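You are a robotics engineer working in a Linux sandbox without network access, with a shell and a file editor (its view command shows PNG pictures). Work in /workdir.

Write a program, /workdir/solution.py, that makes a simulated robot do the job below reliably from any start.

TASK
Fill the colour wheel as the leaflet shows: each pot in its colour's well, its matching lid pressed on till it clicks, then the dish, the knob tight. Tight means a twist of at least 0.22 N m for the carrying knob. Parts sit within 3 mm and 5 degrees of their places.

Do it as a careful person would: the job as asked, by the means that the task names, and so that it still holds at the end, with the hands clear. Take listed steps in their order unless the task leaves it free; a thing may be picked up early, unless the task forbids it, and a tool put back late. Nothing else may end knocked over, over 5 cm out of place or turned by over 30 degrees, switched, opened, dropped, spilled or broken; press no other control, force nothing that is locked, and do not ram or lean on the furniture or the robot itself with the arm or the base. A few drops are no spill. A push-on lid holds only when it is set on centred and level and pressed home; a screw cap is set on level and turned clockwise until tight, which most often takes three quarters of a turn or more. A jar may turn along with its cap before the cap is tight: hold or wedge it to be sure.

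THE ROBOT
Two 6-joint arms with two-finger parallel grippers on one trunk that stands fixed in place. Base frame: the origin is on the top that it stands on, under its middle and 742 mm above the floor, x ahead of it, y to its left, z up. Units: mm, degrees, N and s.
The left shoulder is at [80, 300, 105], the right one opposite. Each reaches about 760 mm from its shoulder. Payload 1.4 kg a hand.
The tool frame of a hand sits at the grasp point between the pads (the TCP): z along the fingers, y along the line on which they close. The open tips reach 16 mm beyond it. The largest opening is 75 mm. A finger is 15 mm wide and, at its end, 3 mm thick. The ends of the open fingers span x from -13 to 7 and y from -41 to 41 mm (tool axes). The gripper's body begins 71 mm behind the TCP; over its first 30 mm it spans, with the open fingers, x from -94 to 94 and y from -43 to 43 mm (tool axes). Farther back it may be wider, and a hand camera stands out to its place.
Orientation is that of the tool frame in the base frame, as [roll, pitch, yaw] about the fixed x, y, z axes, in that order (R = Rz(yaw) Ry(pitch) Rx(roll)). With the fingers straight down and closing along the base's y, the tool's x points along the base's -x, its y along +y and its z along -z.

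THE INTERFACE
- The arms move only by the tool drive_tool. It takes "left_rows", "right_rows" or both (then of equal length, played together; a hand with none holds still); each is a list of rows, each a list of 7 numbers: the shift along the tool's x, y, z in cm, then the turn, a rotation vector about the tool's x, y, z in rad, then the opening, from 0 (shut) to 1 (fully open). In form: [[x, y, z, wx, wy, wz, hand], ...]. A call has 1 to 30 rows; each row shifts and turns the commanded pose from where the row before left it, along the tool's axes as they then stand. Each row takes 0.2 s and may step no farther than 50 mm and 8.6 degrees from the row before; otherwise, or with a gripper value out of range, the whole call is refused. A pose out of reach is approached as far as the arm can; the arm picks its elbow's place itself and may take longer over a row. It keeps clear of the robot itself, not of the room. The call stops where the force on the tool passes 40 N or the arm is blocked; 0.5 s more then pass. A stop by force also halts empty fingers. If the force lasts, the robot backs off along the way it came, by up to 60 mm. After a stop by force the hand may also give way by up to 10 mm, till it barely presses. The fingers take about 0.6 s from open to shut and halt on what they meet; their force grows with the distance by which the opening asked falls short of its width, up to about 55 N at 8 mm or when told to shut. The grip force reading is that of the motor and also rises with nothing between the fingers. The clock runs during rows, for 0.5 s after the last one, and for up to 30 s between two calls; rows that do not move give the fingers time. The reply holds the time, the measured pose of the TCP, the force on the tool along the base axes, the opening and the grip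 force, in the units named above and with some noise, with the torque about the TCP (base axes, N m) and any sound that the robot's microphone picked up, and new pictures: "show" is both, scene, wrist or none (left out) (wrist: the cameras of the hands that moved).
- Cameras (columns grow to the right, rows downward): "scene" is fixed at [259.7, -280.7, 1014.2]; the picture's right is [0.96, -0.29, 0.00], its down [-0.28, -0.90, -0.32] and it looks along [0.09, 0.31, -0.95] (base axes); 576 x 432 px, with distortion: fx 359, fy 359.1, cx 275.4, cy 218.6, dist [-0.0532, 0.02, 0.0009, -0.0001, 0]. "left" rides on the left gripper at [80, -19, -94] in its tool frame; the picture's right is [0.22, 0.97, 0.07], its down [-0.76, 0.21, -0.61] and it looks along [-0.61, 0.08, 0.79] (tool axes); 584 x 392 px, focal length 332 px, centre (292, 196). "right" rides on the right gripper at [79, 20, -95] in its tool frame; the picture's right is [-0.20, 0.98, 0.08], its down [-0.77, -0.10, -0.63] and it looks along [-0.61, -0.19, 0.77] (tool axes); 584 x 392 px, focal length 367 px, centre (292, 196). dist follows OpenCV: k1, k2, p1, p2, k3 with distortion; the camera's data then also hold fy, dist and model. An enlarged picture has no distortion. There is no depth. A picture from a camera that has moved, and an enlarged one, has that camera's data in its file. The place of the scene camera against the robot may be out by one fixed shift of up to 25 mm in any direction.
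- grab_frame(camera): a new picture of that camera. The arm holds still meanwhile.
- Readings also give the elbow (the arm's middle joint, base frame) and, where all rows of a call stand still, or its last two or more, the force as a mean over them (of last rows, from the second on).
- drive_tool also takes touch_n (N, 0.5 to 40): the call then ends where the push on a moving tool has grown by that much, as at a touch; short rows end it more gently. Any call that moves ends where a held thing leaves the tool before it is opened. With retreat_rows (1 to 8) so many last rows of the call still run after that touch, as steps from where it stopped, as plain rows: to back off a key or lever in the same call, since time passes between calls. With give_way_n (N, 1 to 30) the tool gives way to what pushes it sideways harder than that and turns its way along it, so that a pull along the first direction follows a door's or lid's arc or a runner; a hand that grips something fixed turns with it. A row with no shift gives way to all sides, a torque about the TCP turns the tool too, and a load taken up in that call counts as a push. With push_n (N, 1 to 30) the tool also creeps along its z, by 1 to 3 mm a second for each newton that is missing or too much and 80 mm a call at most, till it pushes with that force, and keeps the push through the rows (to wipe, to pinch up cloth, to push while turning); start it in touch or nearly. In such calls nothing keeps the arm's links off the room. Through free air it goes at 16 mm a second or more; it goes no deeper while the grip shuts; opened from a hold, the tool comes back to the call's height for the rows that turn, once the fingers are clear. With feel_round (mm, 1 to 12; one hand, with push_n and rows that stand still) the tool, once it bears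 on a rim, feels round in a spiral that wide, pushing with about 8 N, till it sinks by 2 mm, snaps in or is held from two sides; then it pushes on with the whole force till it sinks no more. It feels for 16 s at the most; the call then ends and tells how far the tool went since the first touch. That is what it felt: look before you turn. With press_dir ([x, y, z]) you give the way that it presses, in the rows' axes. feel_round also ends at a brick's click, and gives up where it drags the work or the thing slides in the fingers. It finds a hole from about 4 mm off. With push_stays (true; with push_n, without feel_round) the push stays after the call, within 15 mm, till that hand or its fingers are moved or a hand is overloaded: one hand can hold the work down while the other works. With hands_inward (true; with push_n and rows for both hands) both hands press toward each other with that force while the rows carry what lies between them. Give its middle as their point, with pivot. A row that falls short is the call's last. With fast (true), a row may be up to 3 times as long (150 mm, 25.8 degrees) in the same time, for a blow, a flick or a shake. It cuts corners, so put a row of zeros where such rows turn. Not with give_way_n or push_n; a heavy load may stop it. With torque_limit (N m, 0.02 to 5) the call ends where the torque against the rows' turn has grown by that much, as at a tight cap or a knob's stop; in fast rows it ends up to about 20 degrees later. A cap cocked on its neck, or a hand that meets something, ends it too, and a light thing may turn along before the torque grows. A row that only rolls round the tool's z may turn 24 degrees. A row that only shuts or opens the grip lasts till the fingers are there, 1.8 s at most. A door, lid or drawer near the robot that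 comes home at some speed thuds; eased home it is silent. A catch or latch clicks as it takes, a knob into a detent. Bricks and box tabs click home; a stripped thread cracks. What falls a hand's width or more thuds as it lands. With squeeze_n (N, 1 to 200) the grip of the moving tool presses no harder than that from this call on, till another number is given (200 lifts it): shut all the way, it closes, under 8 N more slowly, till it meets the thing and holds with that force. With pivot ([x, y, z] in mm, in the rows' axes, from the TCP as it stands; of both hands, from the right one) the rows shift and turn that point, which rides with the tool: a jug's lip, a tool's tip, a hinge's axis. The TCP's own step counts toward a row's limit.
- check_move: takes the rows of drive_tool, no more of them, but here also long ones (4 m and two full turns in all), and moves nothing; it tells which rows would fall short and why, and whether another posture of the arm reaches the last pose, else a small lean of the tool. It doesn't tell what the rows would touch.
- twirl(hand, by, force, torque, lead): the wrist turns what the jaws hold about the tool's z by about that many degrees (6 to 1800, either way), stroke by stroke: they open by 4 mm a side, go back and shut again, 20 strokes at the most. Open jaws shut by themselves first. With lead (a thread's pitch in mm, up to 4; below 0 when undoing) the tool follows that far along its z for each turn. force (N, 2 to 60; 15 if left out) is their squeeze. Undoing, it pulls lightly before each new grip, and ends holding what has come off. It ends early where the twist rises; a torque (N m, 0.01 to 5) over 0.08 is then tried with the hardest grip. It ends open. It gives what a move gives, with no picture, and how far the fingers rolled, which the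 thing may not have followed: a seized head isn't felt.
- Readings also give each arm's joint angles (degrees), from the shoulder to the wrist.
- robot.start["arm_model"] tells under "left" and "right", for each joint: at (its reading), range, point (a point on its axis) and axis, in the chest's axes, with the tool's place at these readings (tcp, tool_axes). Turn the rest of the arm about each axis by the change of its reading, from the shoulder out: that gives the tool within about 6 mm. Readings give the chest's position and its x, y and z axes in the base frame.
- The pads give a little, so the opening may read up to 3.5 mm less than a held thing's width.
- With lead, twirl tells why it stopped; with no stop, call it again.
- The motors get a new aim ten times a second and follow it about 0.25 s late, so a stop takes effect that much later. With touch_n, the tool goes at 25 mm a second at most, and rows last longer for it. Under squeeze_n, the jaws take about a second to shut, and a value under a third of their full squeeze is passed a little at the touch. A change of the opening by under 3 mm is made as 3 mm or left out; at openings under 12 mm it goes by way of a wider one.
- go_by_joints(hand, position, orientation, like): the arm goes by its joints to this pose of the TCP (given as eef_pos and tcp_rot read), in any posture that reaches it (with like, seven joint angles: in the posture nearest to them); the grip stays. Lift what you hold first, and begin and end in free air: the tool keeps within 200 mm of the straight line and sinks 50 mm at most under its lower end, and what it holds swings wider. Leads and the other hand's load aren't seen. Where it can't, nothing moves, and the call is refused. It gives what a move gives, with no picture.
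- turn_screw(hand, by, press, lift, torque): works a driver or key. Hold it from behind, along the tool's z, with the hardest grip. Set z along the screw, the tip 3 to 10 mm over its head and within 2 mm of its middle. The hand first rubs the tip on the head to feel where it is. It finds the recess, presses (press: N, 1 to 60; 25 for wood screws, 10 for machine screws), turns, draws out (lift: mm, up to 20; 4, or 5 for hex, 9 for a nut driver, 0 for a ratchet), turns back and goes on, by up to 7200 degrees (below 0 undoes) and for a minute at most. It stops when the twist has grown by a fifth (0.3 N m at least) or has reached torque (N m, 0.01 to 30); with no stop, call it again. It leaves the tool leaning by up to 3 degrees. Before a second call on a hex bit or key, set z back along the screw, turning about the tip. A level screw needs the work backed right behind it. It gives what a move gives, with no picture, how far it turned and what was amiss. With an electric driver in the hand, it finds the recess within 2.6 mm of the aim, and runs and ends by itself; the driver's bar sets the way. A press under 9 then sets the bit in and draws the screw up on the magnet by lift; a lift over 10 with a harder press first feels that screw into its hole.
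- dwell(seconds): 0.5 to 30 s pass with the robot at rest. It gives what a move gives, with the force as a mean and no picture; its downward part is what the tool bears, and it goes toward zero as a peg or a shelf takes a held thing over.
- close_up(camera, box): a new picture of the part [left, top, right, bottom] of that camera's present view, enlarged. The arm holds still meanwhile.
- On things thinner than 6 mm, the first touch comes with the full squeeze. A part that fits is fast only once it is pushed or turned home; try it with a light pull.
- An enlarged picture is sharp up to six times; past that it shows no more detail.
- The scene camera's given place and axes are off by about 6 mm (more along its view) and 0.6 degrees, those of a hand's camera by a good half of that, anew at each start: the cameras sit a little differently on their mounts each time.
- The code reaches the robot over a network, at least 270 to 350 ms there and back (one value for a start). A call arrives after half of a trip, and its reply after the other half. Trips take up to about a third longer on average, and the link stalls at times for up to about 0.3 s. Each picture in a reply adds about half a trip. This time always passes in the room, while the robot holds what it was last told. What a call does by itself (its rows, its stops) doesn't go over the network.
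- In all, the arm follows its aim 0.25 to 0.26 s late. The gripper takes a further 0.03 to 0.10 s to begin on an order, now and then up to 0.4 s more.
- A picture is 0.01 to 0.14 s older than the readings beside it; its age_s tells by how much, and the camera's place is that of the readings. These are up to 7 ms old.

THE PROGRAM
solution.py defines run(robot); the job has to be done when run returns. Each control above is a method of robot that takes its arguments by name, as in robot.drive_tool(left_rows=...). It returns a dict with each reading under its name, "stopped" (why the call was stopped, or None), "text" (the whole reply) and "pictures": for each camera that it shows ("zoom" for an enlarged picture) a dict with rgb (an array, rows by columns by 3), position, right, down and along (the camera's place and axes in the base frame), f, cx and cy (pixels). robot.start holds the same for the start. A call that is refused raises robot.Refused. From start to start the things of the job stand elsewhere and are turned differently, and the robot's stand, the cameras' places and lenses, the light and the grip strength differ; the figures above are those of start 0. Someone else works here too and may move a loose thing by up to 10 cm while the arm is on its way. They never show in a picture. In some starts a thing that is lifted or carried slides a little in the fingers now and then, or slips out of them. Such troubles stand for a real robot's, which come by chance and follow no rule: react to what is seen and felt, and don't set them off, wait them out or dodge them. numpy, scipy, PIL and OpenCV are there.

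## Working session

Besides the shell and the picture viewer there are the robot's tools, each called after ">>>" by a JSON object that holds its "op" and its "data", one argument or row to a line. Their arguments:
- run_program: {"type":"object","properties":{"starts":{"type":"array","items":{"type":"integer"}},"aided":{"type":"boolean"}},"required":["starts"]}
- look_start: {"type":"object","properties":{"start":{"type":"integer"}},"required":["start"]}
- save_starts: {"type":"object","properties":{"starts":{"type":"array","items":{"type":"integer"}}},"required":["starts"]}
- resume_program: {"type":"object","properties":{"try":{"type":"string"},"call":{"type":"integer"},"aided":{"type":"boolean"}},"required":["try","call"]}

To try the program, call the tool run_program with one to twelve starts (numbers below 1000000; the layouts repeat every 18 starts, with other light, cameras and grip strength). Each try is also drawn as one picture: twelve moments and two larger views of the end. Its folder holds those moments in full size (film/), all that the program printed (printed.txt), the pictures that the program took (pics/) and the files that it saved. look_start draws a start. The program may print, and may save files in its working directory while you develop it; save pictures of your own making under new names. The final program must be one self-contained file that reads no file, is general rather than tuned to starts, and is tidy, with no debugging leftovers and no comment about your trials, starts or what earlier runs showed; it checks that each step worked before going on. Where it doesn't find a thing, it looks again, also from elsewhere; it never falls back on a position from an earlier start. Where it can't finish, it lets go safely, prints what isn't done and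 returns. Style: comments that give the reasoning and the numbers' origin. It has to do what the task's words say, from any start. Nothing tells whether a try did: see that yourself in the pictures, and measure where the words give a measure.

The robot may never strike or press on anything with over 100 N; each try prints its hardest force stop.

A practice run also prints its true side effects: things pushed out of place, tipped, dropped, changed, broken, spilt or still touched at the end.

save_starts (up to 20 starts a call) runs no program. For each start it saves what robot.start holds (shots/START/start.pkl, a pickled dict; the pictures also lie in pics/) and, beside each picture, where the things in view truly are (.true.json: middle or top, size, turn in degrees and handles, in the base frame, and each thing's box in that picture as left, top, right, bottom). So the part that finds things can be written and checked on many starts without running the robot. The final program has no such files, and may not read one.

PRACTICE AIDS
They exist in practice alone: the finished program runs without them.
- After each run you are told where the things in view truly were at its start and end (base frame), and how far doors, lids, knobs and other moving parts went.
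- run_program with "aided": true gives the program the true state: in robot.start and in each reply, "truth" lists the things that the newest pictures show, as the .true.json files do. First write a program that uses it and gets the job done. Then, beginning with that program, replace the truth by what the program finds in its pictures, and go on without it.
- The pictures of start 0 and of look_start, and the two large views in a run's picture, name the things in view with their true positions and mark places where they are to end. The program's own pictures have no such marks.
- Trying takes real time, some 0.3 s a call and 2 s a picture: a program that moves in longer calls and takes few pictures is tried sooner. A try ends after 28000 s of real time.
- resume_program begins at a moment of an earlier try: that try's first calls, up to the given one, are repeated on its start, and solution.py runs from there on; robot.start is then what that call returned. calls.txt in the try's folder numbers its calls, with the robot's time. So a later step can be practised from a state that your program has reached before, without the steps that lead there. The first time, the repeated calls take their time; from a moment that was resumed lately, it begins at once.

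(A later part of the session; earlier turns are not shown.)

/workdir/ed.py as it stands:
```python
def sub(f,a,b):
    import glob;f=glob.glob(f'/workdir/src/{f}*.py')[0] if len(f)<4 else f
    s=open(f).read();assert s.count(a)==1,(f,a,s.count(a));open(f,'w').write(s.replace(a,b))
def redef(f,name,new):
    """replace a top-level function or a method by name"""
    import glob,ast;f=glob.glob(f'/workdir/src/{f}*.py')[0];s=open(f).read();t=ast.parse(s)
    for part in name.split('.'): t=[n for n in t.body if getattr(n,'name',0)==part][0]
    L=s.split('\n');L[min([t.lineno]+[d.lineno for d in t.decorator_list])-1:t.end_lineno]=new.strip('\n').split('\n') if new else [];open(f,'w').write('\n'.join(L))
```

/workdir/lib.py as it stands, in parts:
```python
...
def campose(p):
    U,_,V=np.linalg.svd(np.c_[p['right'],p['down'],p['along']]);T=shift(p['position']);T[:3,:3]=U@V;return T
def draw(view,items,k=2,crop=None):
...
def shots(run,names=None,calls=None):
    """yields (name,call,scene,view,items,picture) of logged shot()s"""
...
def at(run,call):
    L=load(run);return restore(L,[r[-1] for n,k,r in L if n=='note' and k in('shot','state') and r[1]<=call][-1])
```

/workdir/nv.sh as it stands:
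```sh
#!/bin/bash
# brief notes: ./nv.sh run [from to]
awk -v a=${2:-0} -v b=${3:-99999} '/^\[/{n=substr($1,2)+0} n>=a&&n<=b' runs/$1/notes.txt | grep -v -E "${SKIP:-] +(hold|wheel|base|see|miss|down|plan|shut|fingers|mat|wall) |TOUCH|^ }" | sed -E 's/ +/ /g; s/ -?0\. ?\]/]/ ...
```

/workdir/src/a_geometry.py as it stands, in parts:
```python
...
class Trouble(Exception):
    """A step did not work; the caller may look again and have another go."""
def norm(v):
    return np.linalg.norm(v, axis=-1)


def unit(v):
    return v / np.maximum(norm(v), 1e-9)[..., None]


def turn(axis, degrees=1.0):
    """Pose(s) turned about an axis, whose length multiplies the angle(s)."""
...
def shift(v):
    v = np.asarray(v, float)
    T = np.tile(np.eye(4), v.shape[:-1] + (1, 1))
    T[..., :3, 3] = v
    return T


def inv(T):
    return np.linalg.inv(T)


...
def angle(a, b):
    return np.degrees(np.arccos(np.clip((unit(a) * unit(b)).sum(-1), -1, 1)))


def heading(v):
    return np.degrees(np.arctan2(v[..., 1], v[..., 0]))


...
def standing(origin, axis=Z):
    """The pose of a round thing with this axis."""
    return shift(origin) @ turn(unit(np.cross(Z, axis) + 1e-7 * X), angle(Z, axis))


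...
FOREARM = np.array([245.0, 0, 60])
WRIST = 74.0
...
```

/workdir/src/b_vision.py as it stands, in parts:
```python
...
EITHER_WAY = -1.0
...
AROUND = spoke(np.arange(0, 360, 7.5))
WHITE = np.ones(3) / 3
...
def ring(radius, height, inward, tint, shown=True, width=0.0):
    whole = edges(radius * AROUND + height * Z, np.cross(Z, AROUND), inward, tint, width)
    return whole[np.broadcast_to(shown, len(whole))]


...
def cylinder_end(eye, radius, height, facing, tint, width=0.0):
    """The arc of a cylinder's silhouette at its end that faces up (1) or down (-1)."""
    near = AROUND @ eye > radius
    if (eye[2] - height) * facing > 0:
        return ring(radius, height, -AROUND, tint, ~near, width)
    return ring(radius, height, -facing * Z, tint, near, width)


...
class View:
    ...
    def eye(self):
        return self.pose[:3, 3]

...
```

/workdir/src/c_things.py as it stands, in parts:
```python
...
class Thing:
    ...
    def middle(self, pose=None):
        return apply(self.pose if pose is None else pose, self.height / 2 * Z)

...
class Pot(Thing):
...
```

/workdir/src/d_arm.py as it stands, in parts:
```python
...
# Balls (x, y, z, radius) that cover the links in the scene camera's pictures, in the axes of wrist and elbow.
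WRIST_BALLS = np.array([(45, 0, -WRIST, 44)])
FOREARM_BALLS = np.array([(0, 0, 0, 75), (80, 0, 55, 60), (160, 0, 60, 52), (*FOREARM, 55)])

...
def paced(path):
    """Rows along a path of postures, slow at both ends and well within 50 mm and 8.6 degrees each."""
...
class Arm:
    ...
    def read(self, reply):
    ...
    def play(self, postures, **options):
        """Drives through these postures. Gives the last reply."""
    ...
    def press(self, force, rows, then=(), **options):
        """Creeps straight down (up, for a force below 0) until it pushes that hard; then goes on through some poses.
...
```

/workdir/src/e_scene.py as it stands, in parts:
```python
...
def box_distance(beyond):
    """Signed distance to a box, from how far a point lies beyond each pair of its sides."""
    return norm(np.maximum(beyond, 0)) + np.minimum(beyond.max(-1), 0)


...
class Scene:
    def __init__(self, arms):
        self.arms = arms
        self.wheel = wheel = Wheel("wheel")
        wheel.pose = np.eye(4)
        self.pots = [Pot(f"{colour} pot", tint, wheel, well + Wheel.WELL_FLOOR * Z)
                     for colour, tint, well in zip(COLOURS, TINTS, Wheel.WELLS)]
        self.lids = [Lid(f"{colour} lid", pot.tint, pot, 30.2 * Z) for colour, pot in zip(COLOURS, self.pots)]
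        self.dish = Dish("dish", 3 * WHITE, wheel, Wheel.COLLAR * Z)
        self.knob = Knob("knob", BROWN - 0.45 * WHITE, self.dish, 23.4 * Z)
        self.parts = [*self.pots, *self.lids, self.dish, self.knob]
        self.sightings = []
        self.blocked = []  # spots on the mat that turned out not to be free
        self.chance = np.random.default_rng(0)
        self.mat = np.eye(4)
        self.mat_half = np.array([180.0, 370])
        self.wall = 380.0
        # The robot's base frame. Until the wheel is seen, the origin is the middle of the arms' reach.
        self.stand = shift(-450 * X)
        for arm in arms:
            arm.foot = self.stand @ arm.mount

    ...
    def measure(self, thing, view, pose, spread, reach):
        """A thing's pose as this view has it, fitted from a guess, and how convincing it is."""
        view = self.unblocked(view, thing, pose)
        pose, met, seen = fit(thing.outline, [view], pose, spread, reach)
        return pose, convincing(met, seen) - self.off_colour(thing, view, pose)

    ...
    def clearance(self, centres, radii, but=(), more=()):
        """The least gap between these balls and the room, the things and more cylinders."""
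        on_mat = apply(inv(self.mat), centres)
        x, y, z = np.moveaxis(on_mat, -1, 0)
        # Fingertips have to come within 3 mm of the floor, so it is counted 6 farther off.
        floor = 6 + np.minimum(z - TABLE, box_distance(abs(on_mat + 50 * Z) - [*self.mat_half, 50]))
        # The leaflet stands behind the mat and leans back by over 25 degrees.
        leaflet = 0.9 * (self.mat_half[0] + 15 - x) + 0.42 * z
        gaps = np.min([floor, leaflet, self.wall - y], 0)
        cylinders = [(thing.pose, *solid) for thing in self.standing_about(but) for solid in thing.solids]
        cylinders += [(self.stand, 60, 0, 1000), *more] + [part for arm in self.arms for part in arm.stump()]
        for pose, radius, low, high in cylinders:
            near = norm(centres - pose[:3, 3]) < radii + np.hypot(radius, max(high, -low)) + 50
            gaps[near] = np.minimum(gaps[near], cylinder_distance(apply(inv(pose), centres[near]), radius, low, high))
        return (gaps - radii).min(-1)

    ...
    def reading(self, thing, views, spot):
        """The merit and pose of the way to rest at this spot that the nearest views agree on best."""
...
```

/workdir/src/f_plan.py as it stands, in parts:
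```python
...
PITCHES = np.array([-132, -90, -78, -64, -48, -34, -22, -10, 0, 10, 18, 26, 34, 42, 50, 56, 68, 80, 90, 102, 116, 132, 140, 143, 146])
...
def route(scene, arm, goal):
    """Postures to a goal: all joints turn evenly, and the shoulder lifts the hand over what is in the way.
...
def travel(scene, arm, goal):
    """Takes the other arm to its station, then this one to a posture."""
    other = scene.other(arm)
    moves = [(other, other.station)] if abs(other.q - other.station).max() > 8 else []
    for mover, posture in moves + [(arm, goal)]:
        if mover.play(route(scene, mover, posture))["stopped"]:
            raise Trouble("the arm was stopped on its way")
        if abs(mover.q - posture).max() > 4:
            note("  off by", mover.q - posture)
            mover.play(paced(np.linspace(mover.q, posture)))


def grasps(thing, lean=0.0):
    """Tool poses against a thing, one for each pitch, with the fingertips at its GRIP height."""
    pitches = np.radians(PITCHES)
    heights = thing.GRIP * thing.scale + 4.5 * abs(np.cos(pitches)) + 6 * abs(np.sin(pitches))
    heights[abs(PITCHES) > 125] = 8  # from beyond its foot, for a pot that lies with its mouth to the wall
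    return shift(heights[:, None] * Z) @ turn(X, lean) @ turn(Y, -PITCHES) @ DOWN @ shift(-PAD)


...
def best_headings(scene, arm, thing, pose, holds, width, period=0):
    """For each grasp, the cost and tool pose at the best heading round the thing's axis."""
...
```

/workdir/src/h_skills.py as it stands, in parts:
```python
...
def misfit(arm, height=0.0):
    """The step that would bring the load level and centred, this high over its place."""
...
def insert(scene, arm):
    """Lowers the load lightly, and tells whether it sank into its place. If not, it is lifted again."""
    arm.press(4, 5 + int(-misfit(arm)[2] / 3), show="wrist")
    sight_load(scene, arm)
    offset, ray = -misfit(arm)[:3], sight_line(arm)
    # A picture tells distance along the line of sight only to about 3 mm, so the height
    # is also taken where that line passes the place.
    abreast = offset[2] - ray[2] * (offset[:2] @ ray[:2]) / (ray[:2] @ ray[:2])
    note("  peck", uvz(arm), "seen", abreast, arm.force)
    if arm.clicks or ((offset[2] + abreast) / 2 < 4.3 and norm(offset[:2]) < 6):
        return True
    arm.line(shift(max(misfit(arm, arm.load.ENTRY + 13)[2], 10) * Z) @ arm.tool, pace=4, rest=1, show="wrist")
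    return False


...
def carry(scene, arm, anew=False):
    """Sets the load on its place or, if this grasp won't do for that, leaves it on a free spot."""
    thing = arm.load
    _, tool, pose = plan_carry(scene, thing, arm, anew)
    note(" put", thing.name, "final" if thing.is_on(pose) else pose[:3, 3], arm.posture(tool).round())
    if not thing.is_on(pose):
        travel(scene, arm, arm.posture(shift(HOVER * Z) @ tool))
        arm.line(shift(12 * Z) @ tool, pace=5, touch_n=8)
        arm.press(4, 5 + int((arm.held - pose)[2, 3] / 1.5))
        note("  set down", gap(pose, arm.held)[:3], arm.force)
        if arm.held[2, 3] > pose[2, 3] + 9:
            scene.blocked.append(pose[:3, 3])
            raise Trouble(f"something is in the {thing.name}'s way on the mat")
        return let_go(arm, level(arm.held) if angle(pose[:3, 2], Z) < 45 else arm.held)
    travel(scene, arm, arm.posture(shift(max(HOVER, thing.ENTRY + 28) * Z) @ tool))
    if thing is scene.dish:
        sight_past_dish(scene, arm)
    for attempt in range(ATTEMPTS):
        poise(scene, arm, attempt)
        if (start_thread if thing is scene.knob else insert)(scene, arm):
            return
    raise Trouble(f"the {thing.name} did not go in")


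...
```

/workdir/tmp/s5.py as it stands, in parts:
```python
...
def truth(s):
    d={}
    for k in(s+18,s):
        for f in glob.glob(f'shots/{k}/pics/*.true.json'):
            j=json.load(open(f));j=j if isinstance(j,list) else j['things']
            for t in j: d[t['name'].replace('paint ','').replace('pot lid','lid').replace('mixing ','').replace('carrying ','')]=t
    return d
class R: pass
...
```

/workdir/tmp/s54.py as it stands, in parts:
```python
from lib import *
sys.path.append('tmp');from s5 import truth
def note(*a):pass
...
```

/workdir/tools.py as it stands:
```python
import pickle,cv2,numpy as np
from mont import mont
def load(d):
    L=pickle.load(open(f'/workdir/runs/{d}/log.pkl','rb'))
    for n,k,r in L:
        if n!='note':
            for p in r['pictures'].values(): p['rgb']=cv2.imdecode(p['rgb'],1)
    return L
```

View /workdir/tmp/a.png

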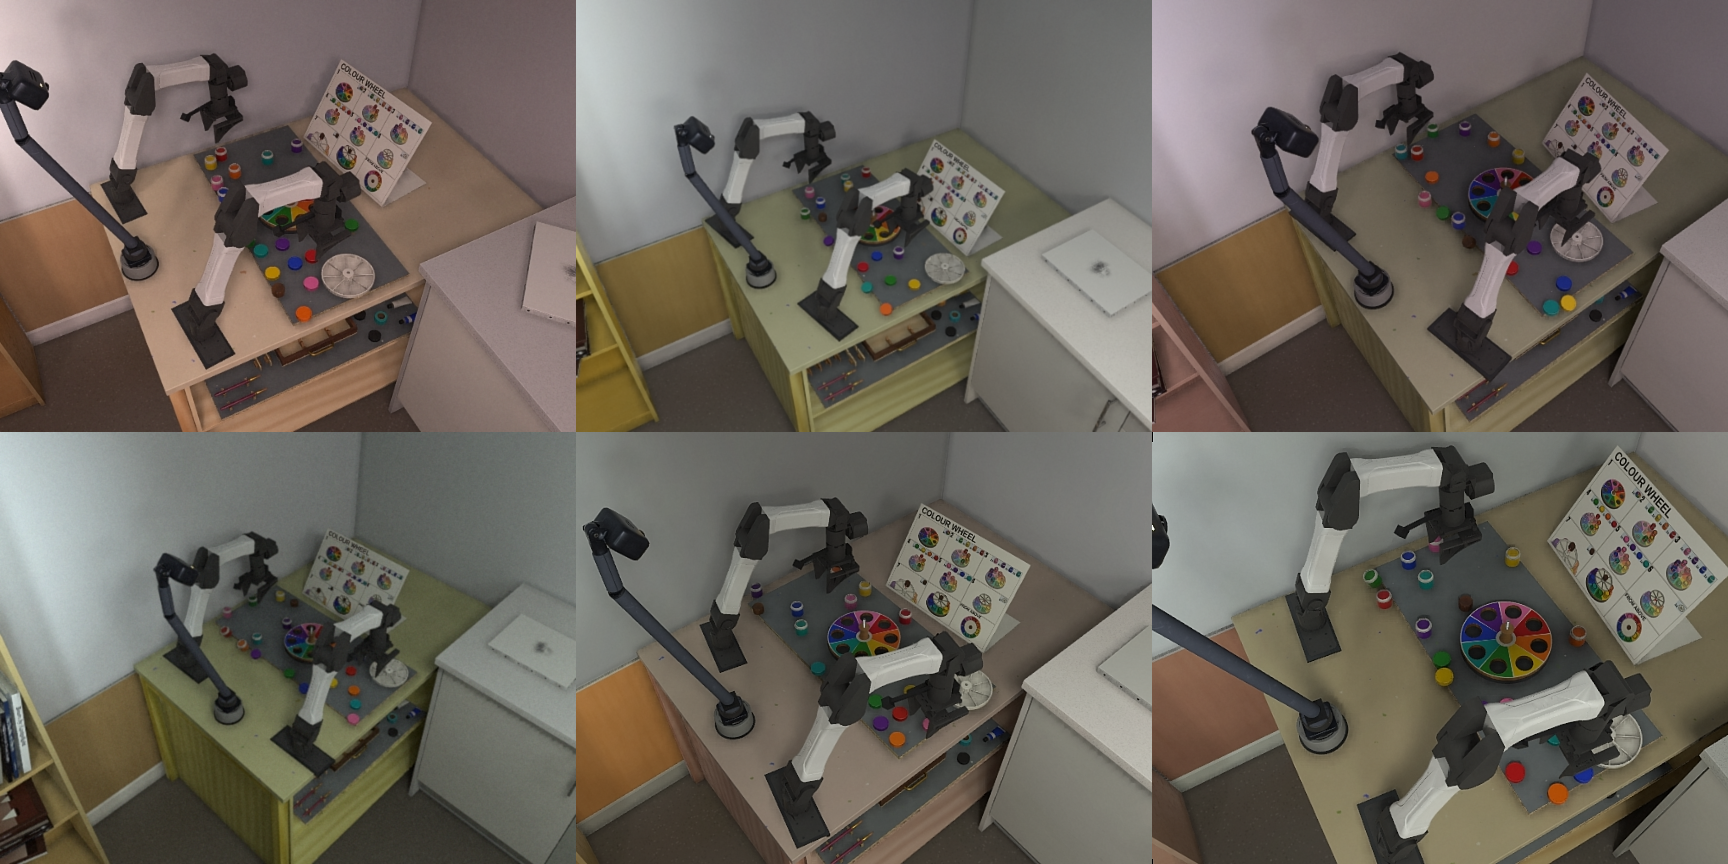

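```bash
cd /workdir && cat > tmp/s60.py <<'E'
from lib import *
import json
def ray(s,u):
    st=pickle.load(open(f'shots/{s}/start.pkl','rb'));p=st['pictures']['scene'];T=campose(p)
    S,V=pickle.load(open(f'tmp/c{s}.pkl','rb'))[:2]
    d=cv2.undistortPoints(np.array(u,float)[None,None],np.array([[p['f'],0,p['cx']],[0,p['f'],p['cy']],[0,0,1]]),np.array(p['dist']))[0,0]
    T=S.stand@T;return T[:3,3],unit(T[:3,:3]@np.r_[d,1])
def tri(*R):
    A=sum(np.eye(3)-np.outer(d,d) for o,d in R);b=sum((np.eye(3)-np.outer(d,d))@o for o,d in R);x=np.linalg.solve(A,b);print(x,[norm(np.cross(x-o,d)).round() for o,d in R])
k=576/800
tri(ray(2,(615*k,325*k)),ray(5,(675*k,138*k)),ray(8,(419,266)),ray(11,(982-576,259)),ray(13,(1660-1152,247)),ray(14,(436,656-432)),ray(17,(1022-576,683-432)),ray(0,(650*k,418*k)))
E
./py tmp/s60.py
```

```text
Traceback (most recent call last):
  File "/workdir/tmp/s60.py", line 11, in <module>
    tri(ray(2,(615*k,325*k)),ray(5,(675*k,138*k)),ray(8,(419,266)),ray(11,(982-576,259)),ray(13,(1660-1152,247)),ray(14,(436,656-432)),ray(17,(1022-576,683-432)),ray(0,(650*k,418*k)))
        ~~~^^^^^^^^^^^^^^^^^
  File "/workdir/tmp/s60.py", line 7, in ray
    T=S.stand@T;return T[:3,3],unit(T[:3,:3]@np.r_[d,1])
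      ^^^^^^^
AttributeError: 'Scene' object has no attribute 'stand'
```

```bash
cd /workdir && cat tmp/s5.py | head -30; head -c 700 shots/2/pics/*scene.true.json
```

```text
from lib import *
import json
def truth(s):
    d={}
    for k in(s+18,s):
        for f in glob.glob(f'shots/{k}/pics/*.true.json'):
            j=json.load(open(f));j=j if isinstance(j,list) else j['things']
            for t in j: d[t['name'].replace('paint ','').replace('pot lid','lid').replace('mixing ','').replace('carrying ','')]=t
    return d
class R: pass
def calib(s):
    L=load(runof(s));rb=R();rb.start=L[0][2];arms=[Arm(rb,h) for h in('left','right')];S=Scene(arms);S.wheel.pose=np.eye(4);stand=shift([-430,-30,-6]);first=True;extra=[];t0=time.time()
    for a in arms: a.foot=stand@a.mount
    for a in arms:
        rs=[r for n,k,r in L[1:] if n=='drive_tool' and a.side in r['pictures']]
        for r in rs[:5]:
            a.read(r);v=a.view(r['pictures'][a.side]);T=S.sight_wheel(v,200 if first else 80,range(0,360,5) if first else(0,))
            if T is None: print('miss',a.side);continue
            if first: stand=inv(shift(T[:3,3])@turn(Z,heading(T[:3,0])))@stand
            first=False;S.add_sighting(v,T);e=S.calibrate(stand)
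        extra+=[(a,r) for r in rs[5:]]
    S.learn_colours();V=[x[0] for x in S.sightings];F=[]
    for i,(a,r) in enumerate(extra): a.read(r);(V if i%6<3 else F).append(a.view(r['pictures'][a.side]))
    print(s,'rms',round(e,2),'scale',round(S.wheel.scale*150,1),truth(s)['dish']['size'][0],[gap(a.bracket,a.camera)[:3].round(1) for a in arms],[a.balance for a in arms],round(time.time()-t0))
    return S,V,F
if __name__=='__main__':
  for s in map(int,sys.argv[1:]):
    S,V,F=calib(s)
    try: S.measure_room(V)
    except Trouble as e: print(e)
{"time_s": 0.0, "things": [{"name": "red paint pot", "centre": [329.0, -125.0, 24.0], "size": [39.0, 39.0, 36.0], "yaw": 126.0, "tilt": 0, "foot_top_z": [6.0, 42.0], "box": [311, 223, 321, 238]}, {"name": "orange paint pot", "centre": [200.0, 229.0, 24.0], "size": [39.0, 39.0, 36.0], "yaw": 165.0, "tilt": 0, "foot_top_z": [6.0, 42.0], "box": [205, 179, 218, 194]}, {"name": "yellow paint pot", "centre": [232.0, 375.0, 24.0], "size": [39.0, 39.0, 36.0], "yaw": 127.0, "tilt": 0, "foot_top_z": [6.0, 42.0], "box": [192, 155, 204, 170]}, {"name": "green paint pot", "centre": [247.0, 289.0, 24.0], "size": [39.0, 39.0, 36.0], "yaw": 129.0, "tilt": 0, "foot_top_z": [6.0, 42.0], "box": [208, 165, 221,
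```

```bash
cd /workdir && python3 - <<'E'
s=open('tmp/s60.py').read()
s=s.replace("    S,V=pickle.load(open(f'tmp/c{s}.pkl','rb'))[:2]\n","    tr=truth(s);w=[t for n,t in tr.items() if 'wheel' in n][0];M=shift([*w['centre'][:2],0])@turn(Z,(w['yaw']+45)%90-45)\n").replace("S.stand@T","inv(M)@T").replace("import json","from s5 import truth")
open('tmp/s60.py','w').write(s)
E
./py tmp/s60.py
```

```text
Traceback (most recent call last):
  File "/workdir/tmp/s60.py", line 11, in <module>
    tri(ray(2,(615*k,325*k)),ray(5,(675*k,138*k)),ray(8,(419,266)),ray(11,(982-576,259)),ray(13,(1660-1152,247)),ray(14,(436,656-432)),ray(17,(1022-576,683-432)),ray(0,(650*k,418*k)))
        ~~~^^^^^^^^^^^^^^^^^
  File "/workdir/tmp/s60.py", line 5, in ray
    tr=truth(s);w=[t for n,t in tr.items() if 'wheel' in n][0];M=shift([*w['centre'][:2],0])@turn(Z,(w['yaw']+45)%90-45)
                  ~~~~~~~~~~~~~~~~~~~~~~~~~~~~~~~~~~~~~~~~~^^^
IndexError: list index out of range
```

```bash
cd /workdir && python3 - <<'E'
s=open('tmp/s60.py').read()
import re
s=re.sub(r"    tr=truth.*\n","    S=pickle.load(open(f'tmp/c{s}.pkl','rb'))[0];l,r=[a.foot[:3,3] for a in S.arms];M=inv(shift((l+r)/2*[1,1,0])@turn(Z,heading(l-r)-90)@shift(-S.arms[0].mount[0,3]*X))\n",s)
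open('tmp/s60.py','w').write(s)
E
./py tmp/s60.py
```

```text
[  23.47 -520.96  375.26] [np.float64(67.0), np.float64(242.0), np.float64(34.0), np.float64(78.0), np.float64(45.0), np.float64(69.0), np.float64(22.0), np.float64(75.0)]
```

```bash
cd /workdir && python3 - <<'E'
s=open('tmp/s60.py').read()
s=s.replace("def tri(*R):\n","def tri(*R):\n    for o,d in R: print(o.round(),[(o+d*(h-o[2])/d[2])[:2].round() for h in(100,160,220)])\n")
open('tmp/s60.py','w').write(s.replace("ray(0,","ray(4,(660*k,252*k)),ray(0,"))
E
./py tmp/s60.py
```

```text
[ -736. -1180.  1105.] [array([ 227., -386.]), array([ 169., -433.]), array([ 112., -481.])]
[-902. -973. 1260.] [array([789., -13.]), array([701., -63.]), array([ 614., -113.])]
[ -557. -1118.  1299.] [array([ 202., -391.]), array([ 164., -428.]), array([ 126., -464.])]
[ -886. -1439.  1564.] [array([ 166., -420.]), array([ 122., -462.]), array([  79., -504.])]
[-843. -882. 1410.] [array([ 189., -462.]), array([ 142., -481.]), array([  95., -501.])]
[-1246. -1140.  1582.] [array([ 201., -435.]), array([ 142., -464.]), array([  84., -492.])]
[-758. -924. 1331.] [array([ 219., -427.]), array([ 171., -451.]), array([ 124., -476.])]
[-434.  -51. 1368.] [array([ 147., -461.]), array([ 120., -441.]), array([  92., -422.])]
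[-272. -347. 1014.] [array([ 199., -501.]), array([ 168., -491.]), array([ 138., -481.])]
[  75.15 -480.91  307.5 ] [np.float64(55.0), np.float64(264.0), np.float64(31.0), np.float64(73.0), np.float64(55.0), np.float64(64.0), np.float64(30.0), np.float64(84.0), np.float64(22.0)]
```

```bash
cd /workdir && grep -h -E "peck|poised|set down" runs/043_start105/notes.txt | cut -c1-130 | head -70; grep -h -E "peck" runs/037_start105/notes.txt runs/036_start101/notes.txt| cut -c1-130
```

```text
[78 267s]   poised 0 [ 1.6 0.5 5. -1.1 0.7] 0.0
[79 270s]   peck [ 1. 0.2 -0.5 -1.7 0.8] seen 0.01 [-1.8 0.8 3.7]
[112 388s]   set down [ 2.5 -1.3 1. ] [-1. -2. 3.8]
[128 451s]   set down [ 1.7 3.1 -0. ] [-1.4 -0.4 3.3]
[147 500s]   poised 0 [ 0.8 0.8 5.6 -0.3 1.2] 0.0
[148 503s]   peck [ 0.8 0.5 -0.3 -0.2 1.2] seen 0.01 [-2.3 -1.7 3.8]
[181 620s]   set down [ 1. -0.9 0.5] [0.1 0.2 0.7]
[199 661s]   poised 0 [-0.4 -0.1 5.3 1.1 0.7] 0.0
[200 664s]   peck [ 0.6 -0.3 -0.2 1.1 0.1] seen -0.09 [-2.1 1.6 3.4]
[246 826s]   set down [-1. -0.4 1.2] [-0.7 -0.8 3.7]
[260 856s]   poised 0 [ 0.5 -0.4 6.2 -0.3 1. ] 0.0
[261 859s]   peck [ 1. 0.5 0. -0.5 0.9] seen 0.14 [-3.6 2.4 4.1]
[280 898s]   poised 0 [-0.6 0.5 5.2 0.1 1.4] 0.0
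[281 901s]   peck [1.3 0.2 0.6 0.1 1.6] seen 2.0 [-0.8 0.2 0.3]
[317 985s]   poised 0 [ 1.1 -0.4 7.2 0.4 1.1] 0.0
[318 988s]   peck [ 0.9 -0.3 1. 0.5 1.7] seen 1.78 [-0.4 0.5 0.7]
[339 1026s]   poised 0 [-2.8 0.3 1.9 0.1 1.5] 0.0
[340 1029s]   peck [-4.9 0.9 10.3 0.1 1.6] seen 5.87 [ 2.5 -1.1 4. ]
[342 1034s]   poised 1 [-0.4 0. 9.3 0.4 1.5] 0.0
[343 1037s]   peck [-2.9 0.7 10.2 0.3 1.9] seen 7.6 [-0.2 0.2 3.1]
[345 1041s]   poised 2 [ 0.3 -0.3 9. 0.6 1.9] 0.07
[346 1044s]   peck [-3.9 1.1 10.1 0.7 2.7] seen 6.46 [-0.3 0.3 3.2]
[348 1048s]   poised 3 [ 0.3 -0.3 7.5 0.6 2.6] 0.73
[349 1052s]   peck [-3.1 0.7 10. 0.7 3.1] seen 7.12 [-1.2 0.5 2.7]
[354 1061s]   poised 4 [-1.7 0.5 1.6 0.5 1.7] -1.45
[355 1064s]   peck [-2.6 0.7 10.1 0.5 1.7] seen 7.84 [-0.1 0.1 3.6]
[357 1068s]   poised 5 [ 2.2 -0.7 8.9 0.5 1.5] 1.43
[358 1072s]   peck [-0.3 -0.2 3.7 0.6 1.9] seen 3.46 [-0.2 0.2 0.8]
[80 270s]   peck [ 1.8 -0.6 10.4 -0.9 0.4] seen 11.22 [-3.1 1.6 3.1]
[85 281s]   peck [-1.4 -0.8 6.6 -1.4 0.9] seen 5.94 [ 1.1 -0.5 2.1]
[88 288s]   peck [-3.3 -0.9 11.4 -1.4 1.1] seen 9.8 [ 0.9 -0.3 4.2]
[91 295s]   peck [-1.2 -0.5 1.2 -1.6 1.3] seen 0.55 [-1. 0.2 1.9]
[109 333s]   peck [ 1.3 0.3 -0.3 -0.6 0.2] seen 0.36 [-0.3 -0.2 3.4]
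[127 372s]   peck [-0.1 0.1 -0.8 0.2 0.9] seen -0.81 [-1.1 1. 4. ]
[146 412s]   peck [1.4 0.8 0.1 0.2 0.5] seen 1.26 [-0.8 0.4 0.4]
[167 453s]   peck [-0.1 -0.3 1.1 0. 0.9] seen 1.0 [-0.3 0.2 0.4]
[186 493s]   peck [-1.4 1.1 10.6 0.2 1.3] seen 9.45 [-1.4 0.4 3.1]
[189 500s]   peck [-2.4 1.4 10.5 0.3 1.7] seen 8.41 [0.1 0.2 3.2]
[192 508s]   peck [-3. 1.2 10.3 0.6 2.3] seen 7.71 [-0.2 0.5 3.1]
[198 521s]   peck [ 0.8 0.8 -0.9 0.2 2.1] seen -0.26 [-0.3 -0.2 0.9]
[218 559s]   peck [-0.2 -0.7 1.2 -0.4 0.4] seen 1.11 [ 0.1 -0.2 0.6]
[235 594s]   peck [ 1. 0.3 -0.5 0.1 0.4] seen 0.1 [-0.8 0.4 3.4]
[277 694s]   peck [ 2.4 -0.1 2.7 -0.4 0.9] seen 3.71 [ 3.2 -1.4 3.9]
[300 741s]   peck [ 1.5 -0.1 2.3 0.3 0. ] seen 2.86 [-2.1 1.2 3.6]
[323 794s]   peck [1. 0. 1. 0.2 0.3] seen 1.21 [-2.1 -1.7 5.1]
[344 836s]   peck [ 1.7 -0.7 1.4 -0.7 1.3] seen 2.69 [-0.3 -0.5 2.5]
[367 883s]   peck [ 2.2 0.5 1.1 -0.9 0.5] seen 2.34 [-0.2 -1.1 4.8]
[387 926s]   peck [ 1.5 0.4 2.2 -0.3 0.2] seen 2.78 [-0.9 -1.6 4.3]
[407 974s]   peck [ 0.3 0.2 2.2 -0.5 0.7] seen 2.25 [0.8 0.2 3.9]
[428 1026s]   peck [ 1.6 -0.1 1.7 -0.6 1.2] seen 2.33 [-2.2 0.3 4.2]
[491 1230s]   peck [-0.8 0.5 0. -0.4 1.5] seen -0.37 [3.1 2.7 0.8]
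[98 348s]   peck [ 0.3 0.1 -0.7 0.4 0.7] seen -0.53 [-1. -0.2 3.9]
[129 429s]   peck [ 1.7 -0.4 -0.7 0.5 1.1] seen 0.08 [-2.5 -0.3 4.2]
[149 478s]   peck [ 0.6 -0.5 -0.6 0.1 1.2] seen -0.47 [-0.8 0.8 3. ]
[171 532s]   peck [ 0.3 -0.5 -0.3 -0. 1.1] seen -0.14 [-1. -0.2 1.7]
[190 578s]   peck [ 0.5 0.1 -0.9 0.1 0.9] seen -0.66 [-0.3 0.3 4.5]
[206 613s]   peck [ 1.5 -0.2 -1.1 0.2 1.2] seen -0.07 [-0.7 0.7 3.4]
[226 661s]   peck [-0. -0.2 -0.7 0.5 0.4] seen -0.74 [0.5 0.6 3.4]
[245 707s]   peck [-0.6 -1.2 -0.3 0.4 1. ] seen -0.54 [-0.9 1.6 4. ]
[269 772s]   peck [ 3.7 -0.5 5.2 1.2 3.3] seen 6.57 [-2.6 -1. 4.1]
[273 782s]   peck [ 3.3 -0.4 0.9 0.3 0.1] seen 1.82 [-1.7 -0.5 4.3]
[297 841s]   peck [ 1.2 -0.1 1.3 -0.1 0.6] seen 1.91 [-0.5 0.1 5.2]
[316 882s]   peck [-0.7 -0.7 6.5 -0.6 1. ] seen 5.84 [1.5 0.8 3.7]
[321 894s]   peck [-0.8 -0.9 7. -0.8 1.8] seen 6.17 [ 0.5 -0.2 4.9]
[325 903s]   peck [-3. -0.9 7.1 -0.8 2.1] seen 4.05 [-0.9 0.1 3.4]
[330 914s]   peck [ 0.7 -0.5 1.2 -0.8 1.6] seen 1.84 [-0.1 0. 3.1]
[352 960s]   peck [0.5 0.2 1. 0.1 1.5] seen 1.47 [-0.2 -0.2 1.5]
[377 1018s]   peck [-0.8 1.3 5.2 -2.5 2.9] seen 4.07 [0.8 1.2 4.2]
[382 1030s]   peck [ 0.1 0.4 0.2 1.6 -0.8] seen 0.43 [-0.7 -0.3 1.4]
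[405 1082s]   peck [-0.7 -1.5 7.1 0.9 1.4] seen 6.56 [2. 1.6 4.9]
[409 1092s]   peck [ 1.6 -0.2 6.9 0.8 2.2] seen 8.11 [-1. -1. 3.4]
[415 1105s]   peck [ 2.9 -0.1 6. 0.7 1. ] seen 8.1 [-0.7 -0.2 4.2]
[418 1113s]   peck [-0.5 -1.8 7. 0.3 2.1] seen 6.6 [-0.3 -0.3 3.3]
[424 1126s]   peck [ 2.1 0.7 6.5 -0.3 -0. ] seen 8.01 [-0.7 -0.5 3.9]
[428 1135s]   peck [-0.2 -0.5 6.8 -0.6 1. ] seen 6.62 [-0.8 -0.2 3.8]
[433 1147s]   peck [ 0.7 1.2 6.8 -0.9 1.9] seen 7.38 [-1.4 -1.4 3.2]
[439 1161s]   peck [ 2.7 -0.5 0.3 -0.4 1. ] seen 2.27 [0.2 0.2 2.1]
[467 1241s]   peck [ 2.5 -0.4 0.5 -0.2 -0.7] seen 1.43 [-0.3 -0.4 3.9]
[579 1495s]   peck [ 1.2 0.3 0.7 -0.8 -0.3] seen 1.17 [-1.4 -1. 4.7]
[607 1562s]   peck [-2.4 -1.3 -1.1 0.8 1.8] seen -2.62 [ 3.1 1.8 -0.1]
```

```bash
cd /workdir && cat > tmp/e.py <<'E'
from ed import *
sub('d_','''WRIST_BALLS = np.array([(45, 0, -WRIST, 44)])
FOREARM_BALLS = np.array([(0, 0, 0, 75), (80, 0, 55, 60), (160, 0, 60, 52), (*FOREARM, 55)])''','''WRIST_BALLS = np.array([(68, 0, -WRIST, 45)])
FOREARM_BALLS = np.array([(0, 0, 0, 75), (20, 0, 55, 65), (95, 0, 60, 55), (170, 0, 60, 52), (*FOREARM, 55)])''')
s=open('src/d_arm.py').read().rstrip('\n')+'''

    def touch_down(self, force, depth, **options):
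        """Lowers the load until it bears on something, which is to be expected this far below."""
        for rows in (5 + max(int(depth / 2), 0), 5, 5):
            self.press(force, rows, **options)
            if self.force[2] > 0.4 * force:
                break


'''
open('src/d_arm.py','w').write(s)
sub('h_','arm.press(4, 5 + int(-misfit(arm)[2] / 3), show="wrist")','arm.touch_down(4, -misfit(arm)[2], show="wrist")')
sub('h_','arm.press(4, 5 + int((arm.held - pose)[2, 3] / 1.5))','arm.touch_down(4, (arm.held - pose)[2, 3])')
sub('e_','''        gaps = np.min([floor, leaflet, self.wall - y], 0)
''','''        # The scene camera shows a counter, 160 higher than the table, 70 past the mat's far right corner.
        counter = box_distance(np.stack([100 - x, y + self.mat_half[1] + 50, z - 175], -1))
        gaps = np.min([floor, leaflet, counter, self.wall - y], 0)
''')
sub('e_','self.wall = 380.0','self.wall = 410.0')
sub('f_','''        if mover.play(route(scene, mover, posture))["stopped"]:
            raise Trouble("the arm was stopped on its way")
''','''        path = route(scene, mover, posture)
        if mover.play(path)["stopped"]:
            mover.shunned.append(posture)
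            mover.play(paced(np.r_[[mover.q], path[norm(path - mover.q).argmin()::-1][1:5]]))
            raise Trouble("the arm was stopped on its way")
''')
E
./py tmp/e.py; grep -h -E "set on|pulled" runs/03[3-9]*/notes.txt runs/04*/notes.txt | cut -c1-120; ./nv.sh 043_start148 | grep -n -i -E "purple|TROUBLE" | cut -c1-200 | head -40
```

```text
[7 755s]   set on [ 1.1 -0.9 9.5 1.3 1.6] [-3. 3.1 0.2]
[8 757s]   pulled 9.45 [ 0.1 -1. 18.9 1.4 1.6] [-2.9 2.8 -2.1]
[14 772s]   set on [ 3.6 -3. 9.8 1. 0.9] [-3.8 3.1 -1.9]
[15 774s]   pulled 9.53 [ 3.6 -3. 19.3 1.1 1. ] [-2.8 2.7 -2. ]
[19 785s]   set on [-2.3 0.1 7.6 0.8 1.2] [-2.4 4.7 2. ]
[20 787s]   pulled 1.43 [-2.8 0.1 7.9 0.6 1.6] [-4.2 3.6 -4.8]
[627 1609s]   set on [-3.3 0.8 8.2 -0.5 1.5] [-5.5 -2.4 4.4]
[628 1611s]   pulled 2.18 [-2.6 -0.2 10.3 -0.7 1.9] [-5.1 -3.2 -4.7]
[510 1276s]   set on [ 7.9 4.7 6.2 0.6 -2. ] [-3.9 -4.4 3.9]
[511 1278s]   pulled 10.71 [ 4.2 0.3 16.7 -0.5 -1.1] [-2.4 -3.2 -0.3]
[516 1291s]   set on [ 6.3 0.1 4.2 -0.8 3.4] [-3.1 -5.6 3.2]
[517 1293s]   pulled 11.55 [ 4.3 -1.9 15.6 -1.4 4.4] [-3.4 -4.5 -0.8]
[522 1306s]   set on [ 8.5 5.8 0.3 1.7 12. ] [-1.2 -3. 0.1]
[523 1308s]   pulled 6.55 [ 4. -0.5 6.7 0. 13.5] [-1.6 -3.4 -1.8]
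[527 1320s]   set on [10. 4.8 2.4 1.5 -2.5] [-3.1 -3.4 3.9]
[528 1322s]   pulled 6.9 [ 7.3 1.8 9. 0.6 -0.9] [-0.1 -1.6 -0.8]
[532 1333s]   set on [-3.5 -1.3 5.6 -0.6 2.1] [-7.9 -6.2 5.3]
[533 1335s]   pulled 15.84 [-0.3 1.3 21.5 0.4 1.8] [-4.3 -3.7 -0.5]
[537 1346s]   set on [ 8.5 6.9 2.3 1.7 -2.3] [-2.3 -2.8 1.5]
[538 1348s]   pulled 6.69 [3.7 3.4 8.6 0.5 0. ] [-0.8 -1.6 -1.5]
[541 1357s]   set on [ 6.1 9.2 2.5 1.1 -1.2] [-1.8 -2.1 0.8]
[542 1359s]   pulled 6.18 [3.7 6.8 8.5 0.4 0.2] [ 0. -1. -1.6]
[546 1370s]   set on [ 7.7 7.1 2.3 1.7 -2.2] [-1.8 -2.6 1.1]
[547 1372s]   pulled 5.99 [ 7.3 6.2 8.1 1.7 -1.5] [ 2.1 -1. -3. ]
[553 1387s]   set on [ 7.9 8. 1.8 1.3 -1. ] [-1.4 -1.7 1.2]
[554 1389s]   pulled 6.38 [5.1 6.5 8. 0.9 0.4] [-0.7 -1.3 -1.3]
[559 1402s]   set on [-4.7 -1.3 3.8 -0.5 0.8] [-9.3 -7.7 7.4]
[560 1404s]   pulled 3.31 [-5.5 -0.8 6.9 -0.5 2. ] [-3.8 -3.6 -3.8]
[531 1349s]   set on [ 1. 2. 11.6 0.9 -1.4] [-3. -2.7 2.3]
[532 1351s]   pulled 1.93 [-0.5 -0.1 13.2 0.2 0.1] [-1. 0.2 -3.1]
67:[233 666s] TROUBLE the teal pot did not go in
102:[287 792s] TROUBLE the teal pot did not go in
130:[358 964s] TROUBLE the purple pot is out of the hands' reach
131:[366 999s] search purple pot 3 (np.float64(0.5880000000000001), array([-101.4, 395.6, 12. ]), np.float64(87.3109748602046))
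132:[370 1038s] TROUBLE the purple pot is out of the hands' reach
133:[379 1076s] search purple pot 3 (np.float64(0.6094915254237288), array([-101.3, 396.1, 9.2]), np.float64(85.75997543229765))
134:[381 1095s] TROUBLE the purple pot is out of the hands' reach
135:[389 1126s] search purple pot 3 (np.float64(0.6780952380952381), array([-101.7, 395.3, 10.6]), np.float64(86.5568579249702))
136:[391 1146s] TROUBLE the purple pot is out of the hands' reach
137:[399 1180s] search purple pot 3 (np.float64(0.6231683168316833), array([-102.1, 398.5, 7.8]), np.float64(85.64974059462253))
138:[402 1203s] TROUBLE the purple pot is out of the hands' reach
139:[411 1240s] search purple pot 3 (np.float64(0.5987301587301588), array([-101.2, 398.5, 10.3]), np.float64(92.31906502832723))
140:[413 1259s] TROUBLE the purple pot is out of the hands' reach
141:[422 1302s] search purple pot 3 (np.float64(0.5273015873015874), array([-100. , 398.3, 5.8]), np.float64(88.98527174269468))
142:[425 1330s] TROUBLE the purple pot is not where it was
143:[433 1346s] search purple pot 3 (np.float64(0.6759999999999999), array([-102.8, 398.2, 11.3]), np.float64(92.2355177461109))
144:[435 1366s] TROUBLE the purple pot is out of the hands' reach
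145:[443 1398s] search purple pot 3 (np.float64(0.582857142857143), array([-102.3, 397.1, 9.9]), np.float64(92.35491509433045))
146:[447 1439s] TROUBLE the purple pot is out of the hands' reach
147:[455 1473s] search purple pot 3 (np.float64(0.5880000000000001), array([-101.7, 397.9, 11. ]), np.float64(91.65087800954518))
148:[459 1513s] TROUBLE the purple pot is out of the hands' reach
```

```bash
cd /workdir && cat > tmp/s61.py <<'E'
from lib import *
ims=[]
for name,call,S,v,items,p in shots('043_start148',['hover']):
    if call<350: continue
    S0=at('043_start148',call-2);t=S.by['purple pot'];t.pose=S0.by['purple pot'].pose
    if t.pose is None: continue
    f=lambda P:(t.middle(P).round(1),angle(P[:3,2],Z).round(),heading(P[:3,2]).round())
    print(call,'prior',*f(t.pose))
    for sp,r in(([10,10,2,3,3,10],10),([4,4,1.5,.5,.5,1],6),([4,4,.7,.2,.2,1],6)):
        P,m=S.measure(t,v,t.pose,sp,r);print('    ',round(m,2),*f(P))
    m,P2=S.reading(t,[v],t.middle());print('    R',round(m,2),*f(P2))
    ims.append(draw(v,[(t,P)],3,(t.middle(),190)))
ims=ims[:8]
cv2.imwrite('tmp/a.png',np.vstack([np.hstack(ims[:4]),np.hstack(ims[4:8])])[...,::-1])
E
./py tmp/s61.py
```

```text
358 prior [-102.6  415.2    8.5] 93.0 89.0
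     0.47 [-100.2  422.5    5.6] 100.0 87.0
     0.43 [-100.6  417.8    9.4] 93.0 89.0
     0.42 [-100.7  417.8    9.4] 93.0 89.0
    R 0.38 [-99.8 422.5   5.8] 100.0 86.0
368 prior [-100.9  413.8   12.9] 87.0 88.0
     0.61 [-102.9  415.5   11.4] 90.0 91.0
     0.54 [-102.7  415.2   11.6] 89.0 90.0
     0.48 [-102.6  414.    12.5] 87.0 91.0
    R 0.45 [-107.4  421.5    6.8] 99.0 99.0
370 prior [-102.9  415.5   11.4] 90.0 91.0
     0.46 [-103.4  422.3    6. ] 100.0 94.0
     0.5 [-101.6  416.2   11.1] 90.0 91.0
     0.48 [-101.6  416.2   11.2] 90.0 91.0
    R 0.4 [-107.   422.4    4.7] 101.0 108.0
381 prior [-101.   414.3   10.6] 86.0 89.0
     0.53 [-104.6  422.5    5.4] 100.0 96.0
     0.45 [-102.3  414.7   11.9] 87.0 91.0
     0.35 [-102.4  415.5   11.4] 86.0 90.0
    R 0.37 [-106.9  422.6    4.3] 101.0 106.0
391 prior [-101.6  413.5   11.7] 87.0 90.0
     0.45 [-107.   423.8    6.1] 100.0 96.0
     0.39 [-103.5  415.3   12.6] 87.0 92.0
     0.47 [-103.6  415.5   12.7] 87.0 92.0
    R 0.44 [-108.3  422.8    7.2] 98.0 100.0
402 prior [-101.8  416.7    9.2] 86.0 89.0
     0.57 [-105.5  422.1    6.6] 99.0 97.0
     0.42 [-102.   414.8   12.3] 87.0 91.0
     0.32 [-102.2  415.7   11.7] 86.0 90.0
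    R 0.5 [-105.7  421.6    6.8] 98.0 97.0
413 prior [-101.1  416.7    9.5] 92.0 90.0
     0.51 [-101.2  421.9    7.6] 99.0 89.0
     0.41 [-101.6  418.9   10.4] 92.0 90.0
     0.48 [-101.6  418.8   10.5] 92.0 90.0
    R 0.46 [-98.5 422.1   6.8] 99.0 77.0
425 prior [-100.4  416.5    6.2] 89.0 91.0
     0.39 [-104.6  424.1    5.2] 101.0 92.0
     0.41 [-101.8  416.5   11. ] 89.0 92.0
     0.31 [-103.7  421.5    8.5] 89.0 90.0
    R 0.36 [-108.7  422.7    5.5] 98.0 110.0
435 prior [-102.9  416.4   10.6] 92.0 90.0
     0.52 [-103.2  423.     5.6] 100.0 92.0
     0.48 [-102.7  417.1   10.4] 91.0 91.0
     0.46 [-102.9  417.7    9.9] 92.0 92.0
    R 0.46 [-104.1  423.3    5.5] 100.0 95.0
445 prior [-101.9  415.4    9.1] 92.0 89.0
     0.52 [-104.3  419.7    9. ] 96.0 91.0
     0.45 [-103.7  418.1   10.5] 93.0 89.0
     0.39 [-103.8  418.1   10.5] 92.0 90.0
    R 0.41 [-103.   421.     7.9] 98.0 84.0
447 prior [-104.3  419.7    9. ] 96.0 91.0
     0.54 [-100.9  420.3    7.5] 99.0 90.0
     0.54 [-101.2  419.6    8.3] 97.0 91.0
     0.52 [-101.2  419.4    8.4] 96.0 91.0
    R 0.42 [-100.5  420.3    7.7] 98.0 88.0
457 prior [-101.9  416.1   10.5] 92.0 90.0
     0.32 [-105.6  420.     9.5] 96.0 93.0
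     0.33 [-104.8  418.2   11. ] 92.0 91.0
     0.44 [-104.8  417.9   11.2] 92.0 91.0
    R 0.5 [-106.2  420.9    9.3] 96.0 94.0
459 prior [-106.2  420.9    9.3] 96.0 94.0
     0.55 [-102.5  420.8    7.6] 98.0 92.0
     0.47 [-102.9  420.2    8.2] 96.0 94.0
     0.49 [-102.8  419.8    8.5] 96.0 93.0
    R 0.42 [-101.8  420.3    7.9] 97.0 90.0
```

View /workdir/tmp/a.png

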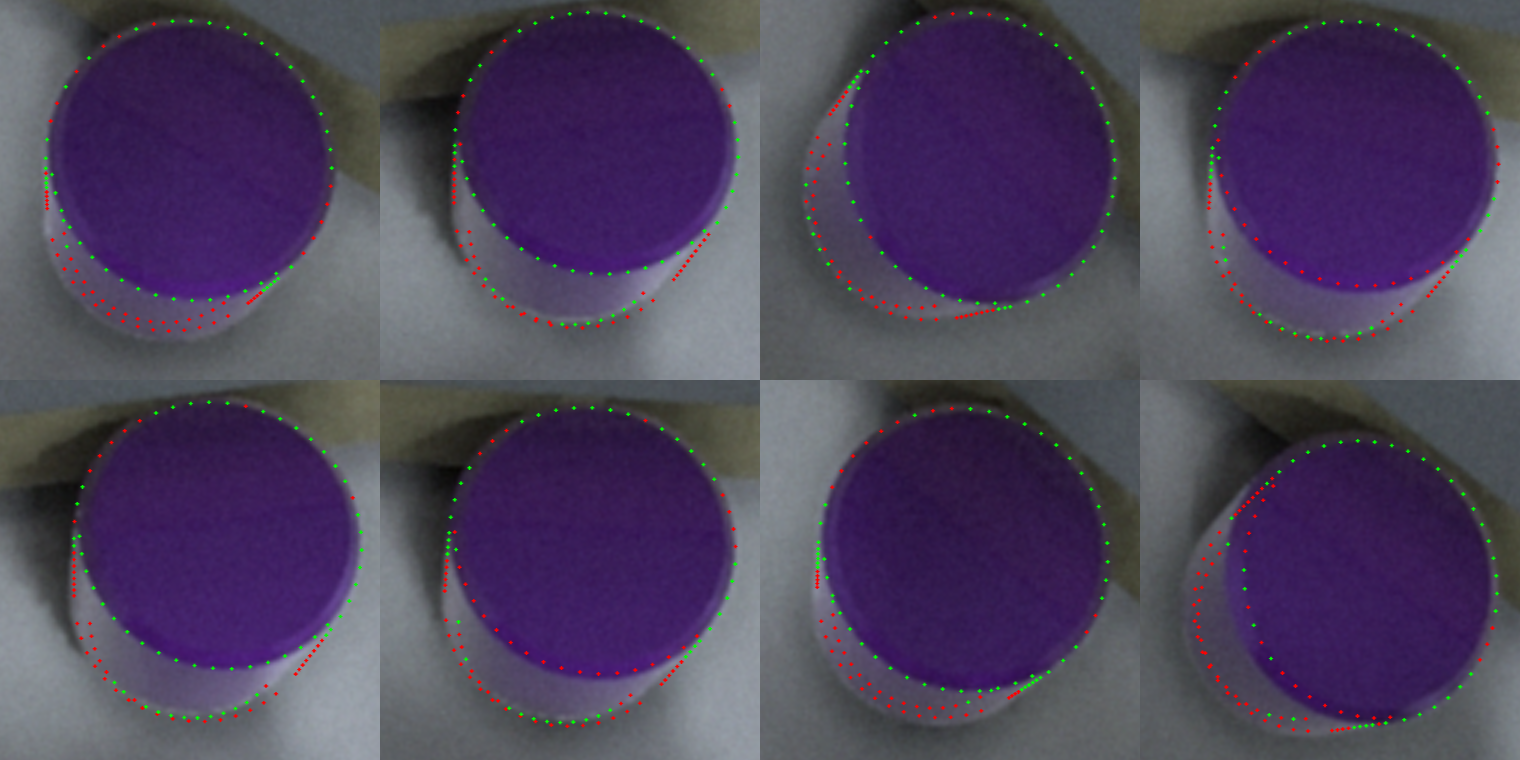

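```bash
cd /workdir && cat > tmp/s62.py <<'E'
from lib import *
C=[]
for name,call,S,v,items,p in shots('043_start148',['hover']):
    if call<350: continue
    S0=at('043_start148',call-2);t=S.by['purple pot'];t.pose=S0.by['purple pot'].pose
    if t.pose is not None: C.append((S,t,v))
old=Pot.sketch
for rf,rn,z in[(20,19.3,.3),(19.3,19.3,.3),(19,19,.3),(18.6,19.3,.3),(18.6,18.6,.3),(19,19.6,.3),(18.6,19.6,1.2)]:
    def sk(s,eye):
        P=old(s,eye)
        if eye[2]<-20: P[0]=cylinder_end(eye,rf,z,-1,s.tint);P[-1]=ring(rn,z,-AROUND,WHITE,AROUND@eye>20,EITHER_WAY)
        return P
    Pot.sketch=sk;R=[]
    for S,t,v in C:
        P,m=S.measure(t,v,t.pose,[10,10,2,3,3,10],10);R.append([m,*t.middle(P),angle(P[:3,2],Z),heading(P[:3,2])])
    print(rf,rn,z,np.mean(R,0),np.std(R,0))
print(t.scale)
E
./py tmp/s62.py; ./py -c "
from s5 import truth
print(truth(4)['purple pot'],truth(4)['pink pot'])" 2>&1 | tail -2
```

```text
20 19.3 0.3 [   0.47 -103.49  422.58    6.89   98.41   92.  ] [0.07 1.8  2.15 1.79 2.87 2.5 ]
19.3 19.3 0.3 [   0.44 -103.41  419.49    7.72   98.22   92.53] [0.1  1.75 1.95 1.63 2.71 3.11]
19 19 0.3 [   0.43 -103.25  417.34    8.53   98.07   92.73] [0.06 1.66 1.86 1.63 3.17 3.48]
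18.6 19.3 0.3 [   0.43 -103.24  416.34    8.54   98.28   92.91] [0.04 1.63 2.12 1.6  3.03 3.73]
18.6 18.6 0.3 [   0.45 -103.02  414.92    9.11   99.15   92.34] [0.05 1.51 1.75 1.43 2.81 4.03]
19 19.6 0.3 [   0.47 -103.04  418.41    7.98   97.69   91.84] [0.06 1.79 2.29 1.82 3.07 3.93]
18.6 19.6 1.2 [   0.45 -103.08  416.73    7.96   98.06   92.25] [0.07 1.65 2.14 1.68 2.88 3.67]
0.9861168358798994
    from s5 import truth
ModuleNotFoundError: No module named 's5'
```

```bash
cd /workdir && cat > tmp/s63.py <<'E'
from lib import *
from s5 import truth
print(truth(4)['purple pot'],truth(4)['pink pot'])
S=at('043_start148',356);t=S.by['purple pot'];a=S.arms[0];print(S.wall)
for y in(414,417,420):
  for tilt in(86,90,94,98,102):
    t.pose=standing(np.array([-102,y,8.5]),Y*np.sin(np.radians(tilt))+Z*np.cos(np.radians(tilt)))@shift(-t.height/2*Z)
    c=np.min([best_headings(S,a,t,t.pose,grasps(t,l),t.width+16+abs(l)/4)[0] for l in(0,-12,12,-24,24)],0)
    print(y,tilt,{int(p):round(x) for p,x in zip(PITCHES,c) if x<1e9})
E
./py tmp/s63.py
```

```text
{'name': 'purple paint pot', 'centre': [233.0, 508.0, 11.0], 'size': [39.0, 39.0, 36.0], 'yaw': -173.0, 'tilt': 90, 'foot_top_z': [-16.0, 37.0]} {'name': 'pink paint pot', 'centre': [386.0, 507.0, 9.0], 'size': [39.0, 39.0, 36.0], 'yaw': 62.0, 'tilt': 0, 'foot_top_z': [-9.0, 28.0], 'box': [564, 124, 584, 170]}
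432.0
414 86 {132: 9, 140: 12, 143: 12, 146: 13}
414 90 {140: 12, 143: 10, 146: 11}
414 94 {-132: 11, 140: 9, 143: 11, 146: 8}
414 98 {-132: 10, 143: 11, 146: 6}
414 102 {}
417 86 {132: 13, 140: 12, 143: 12, 146: 13}
417 90 {143: 10, 146: 12}
417 94 {-132: 11, 140: 13, 143: 11, 146: 12}
417 98 {146: 9}
417 102 {}
420 86 {140: 12, 146: 13}
420 90 {143: 13, 146: 12}
420 94 {-132: 14, 143: 11}
420 98 {146: 14}
420 102 {}
```

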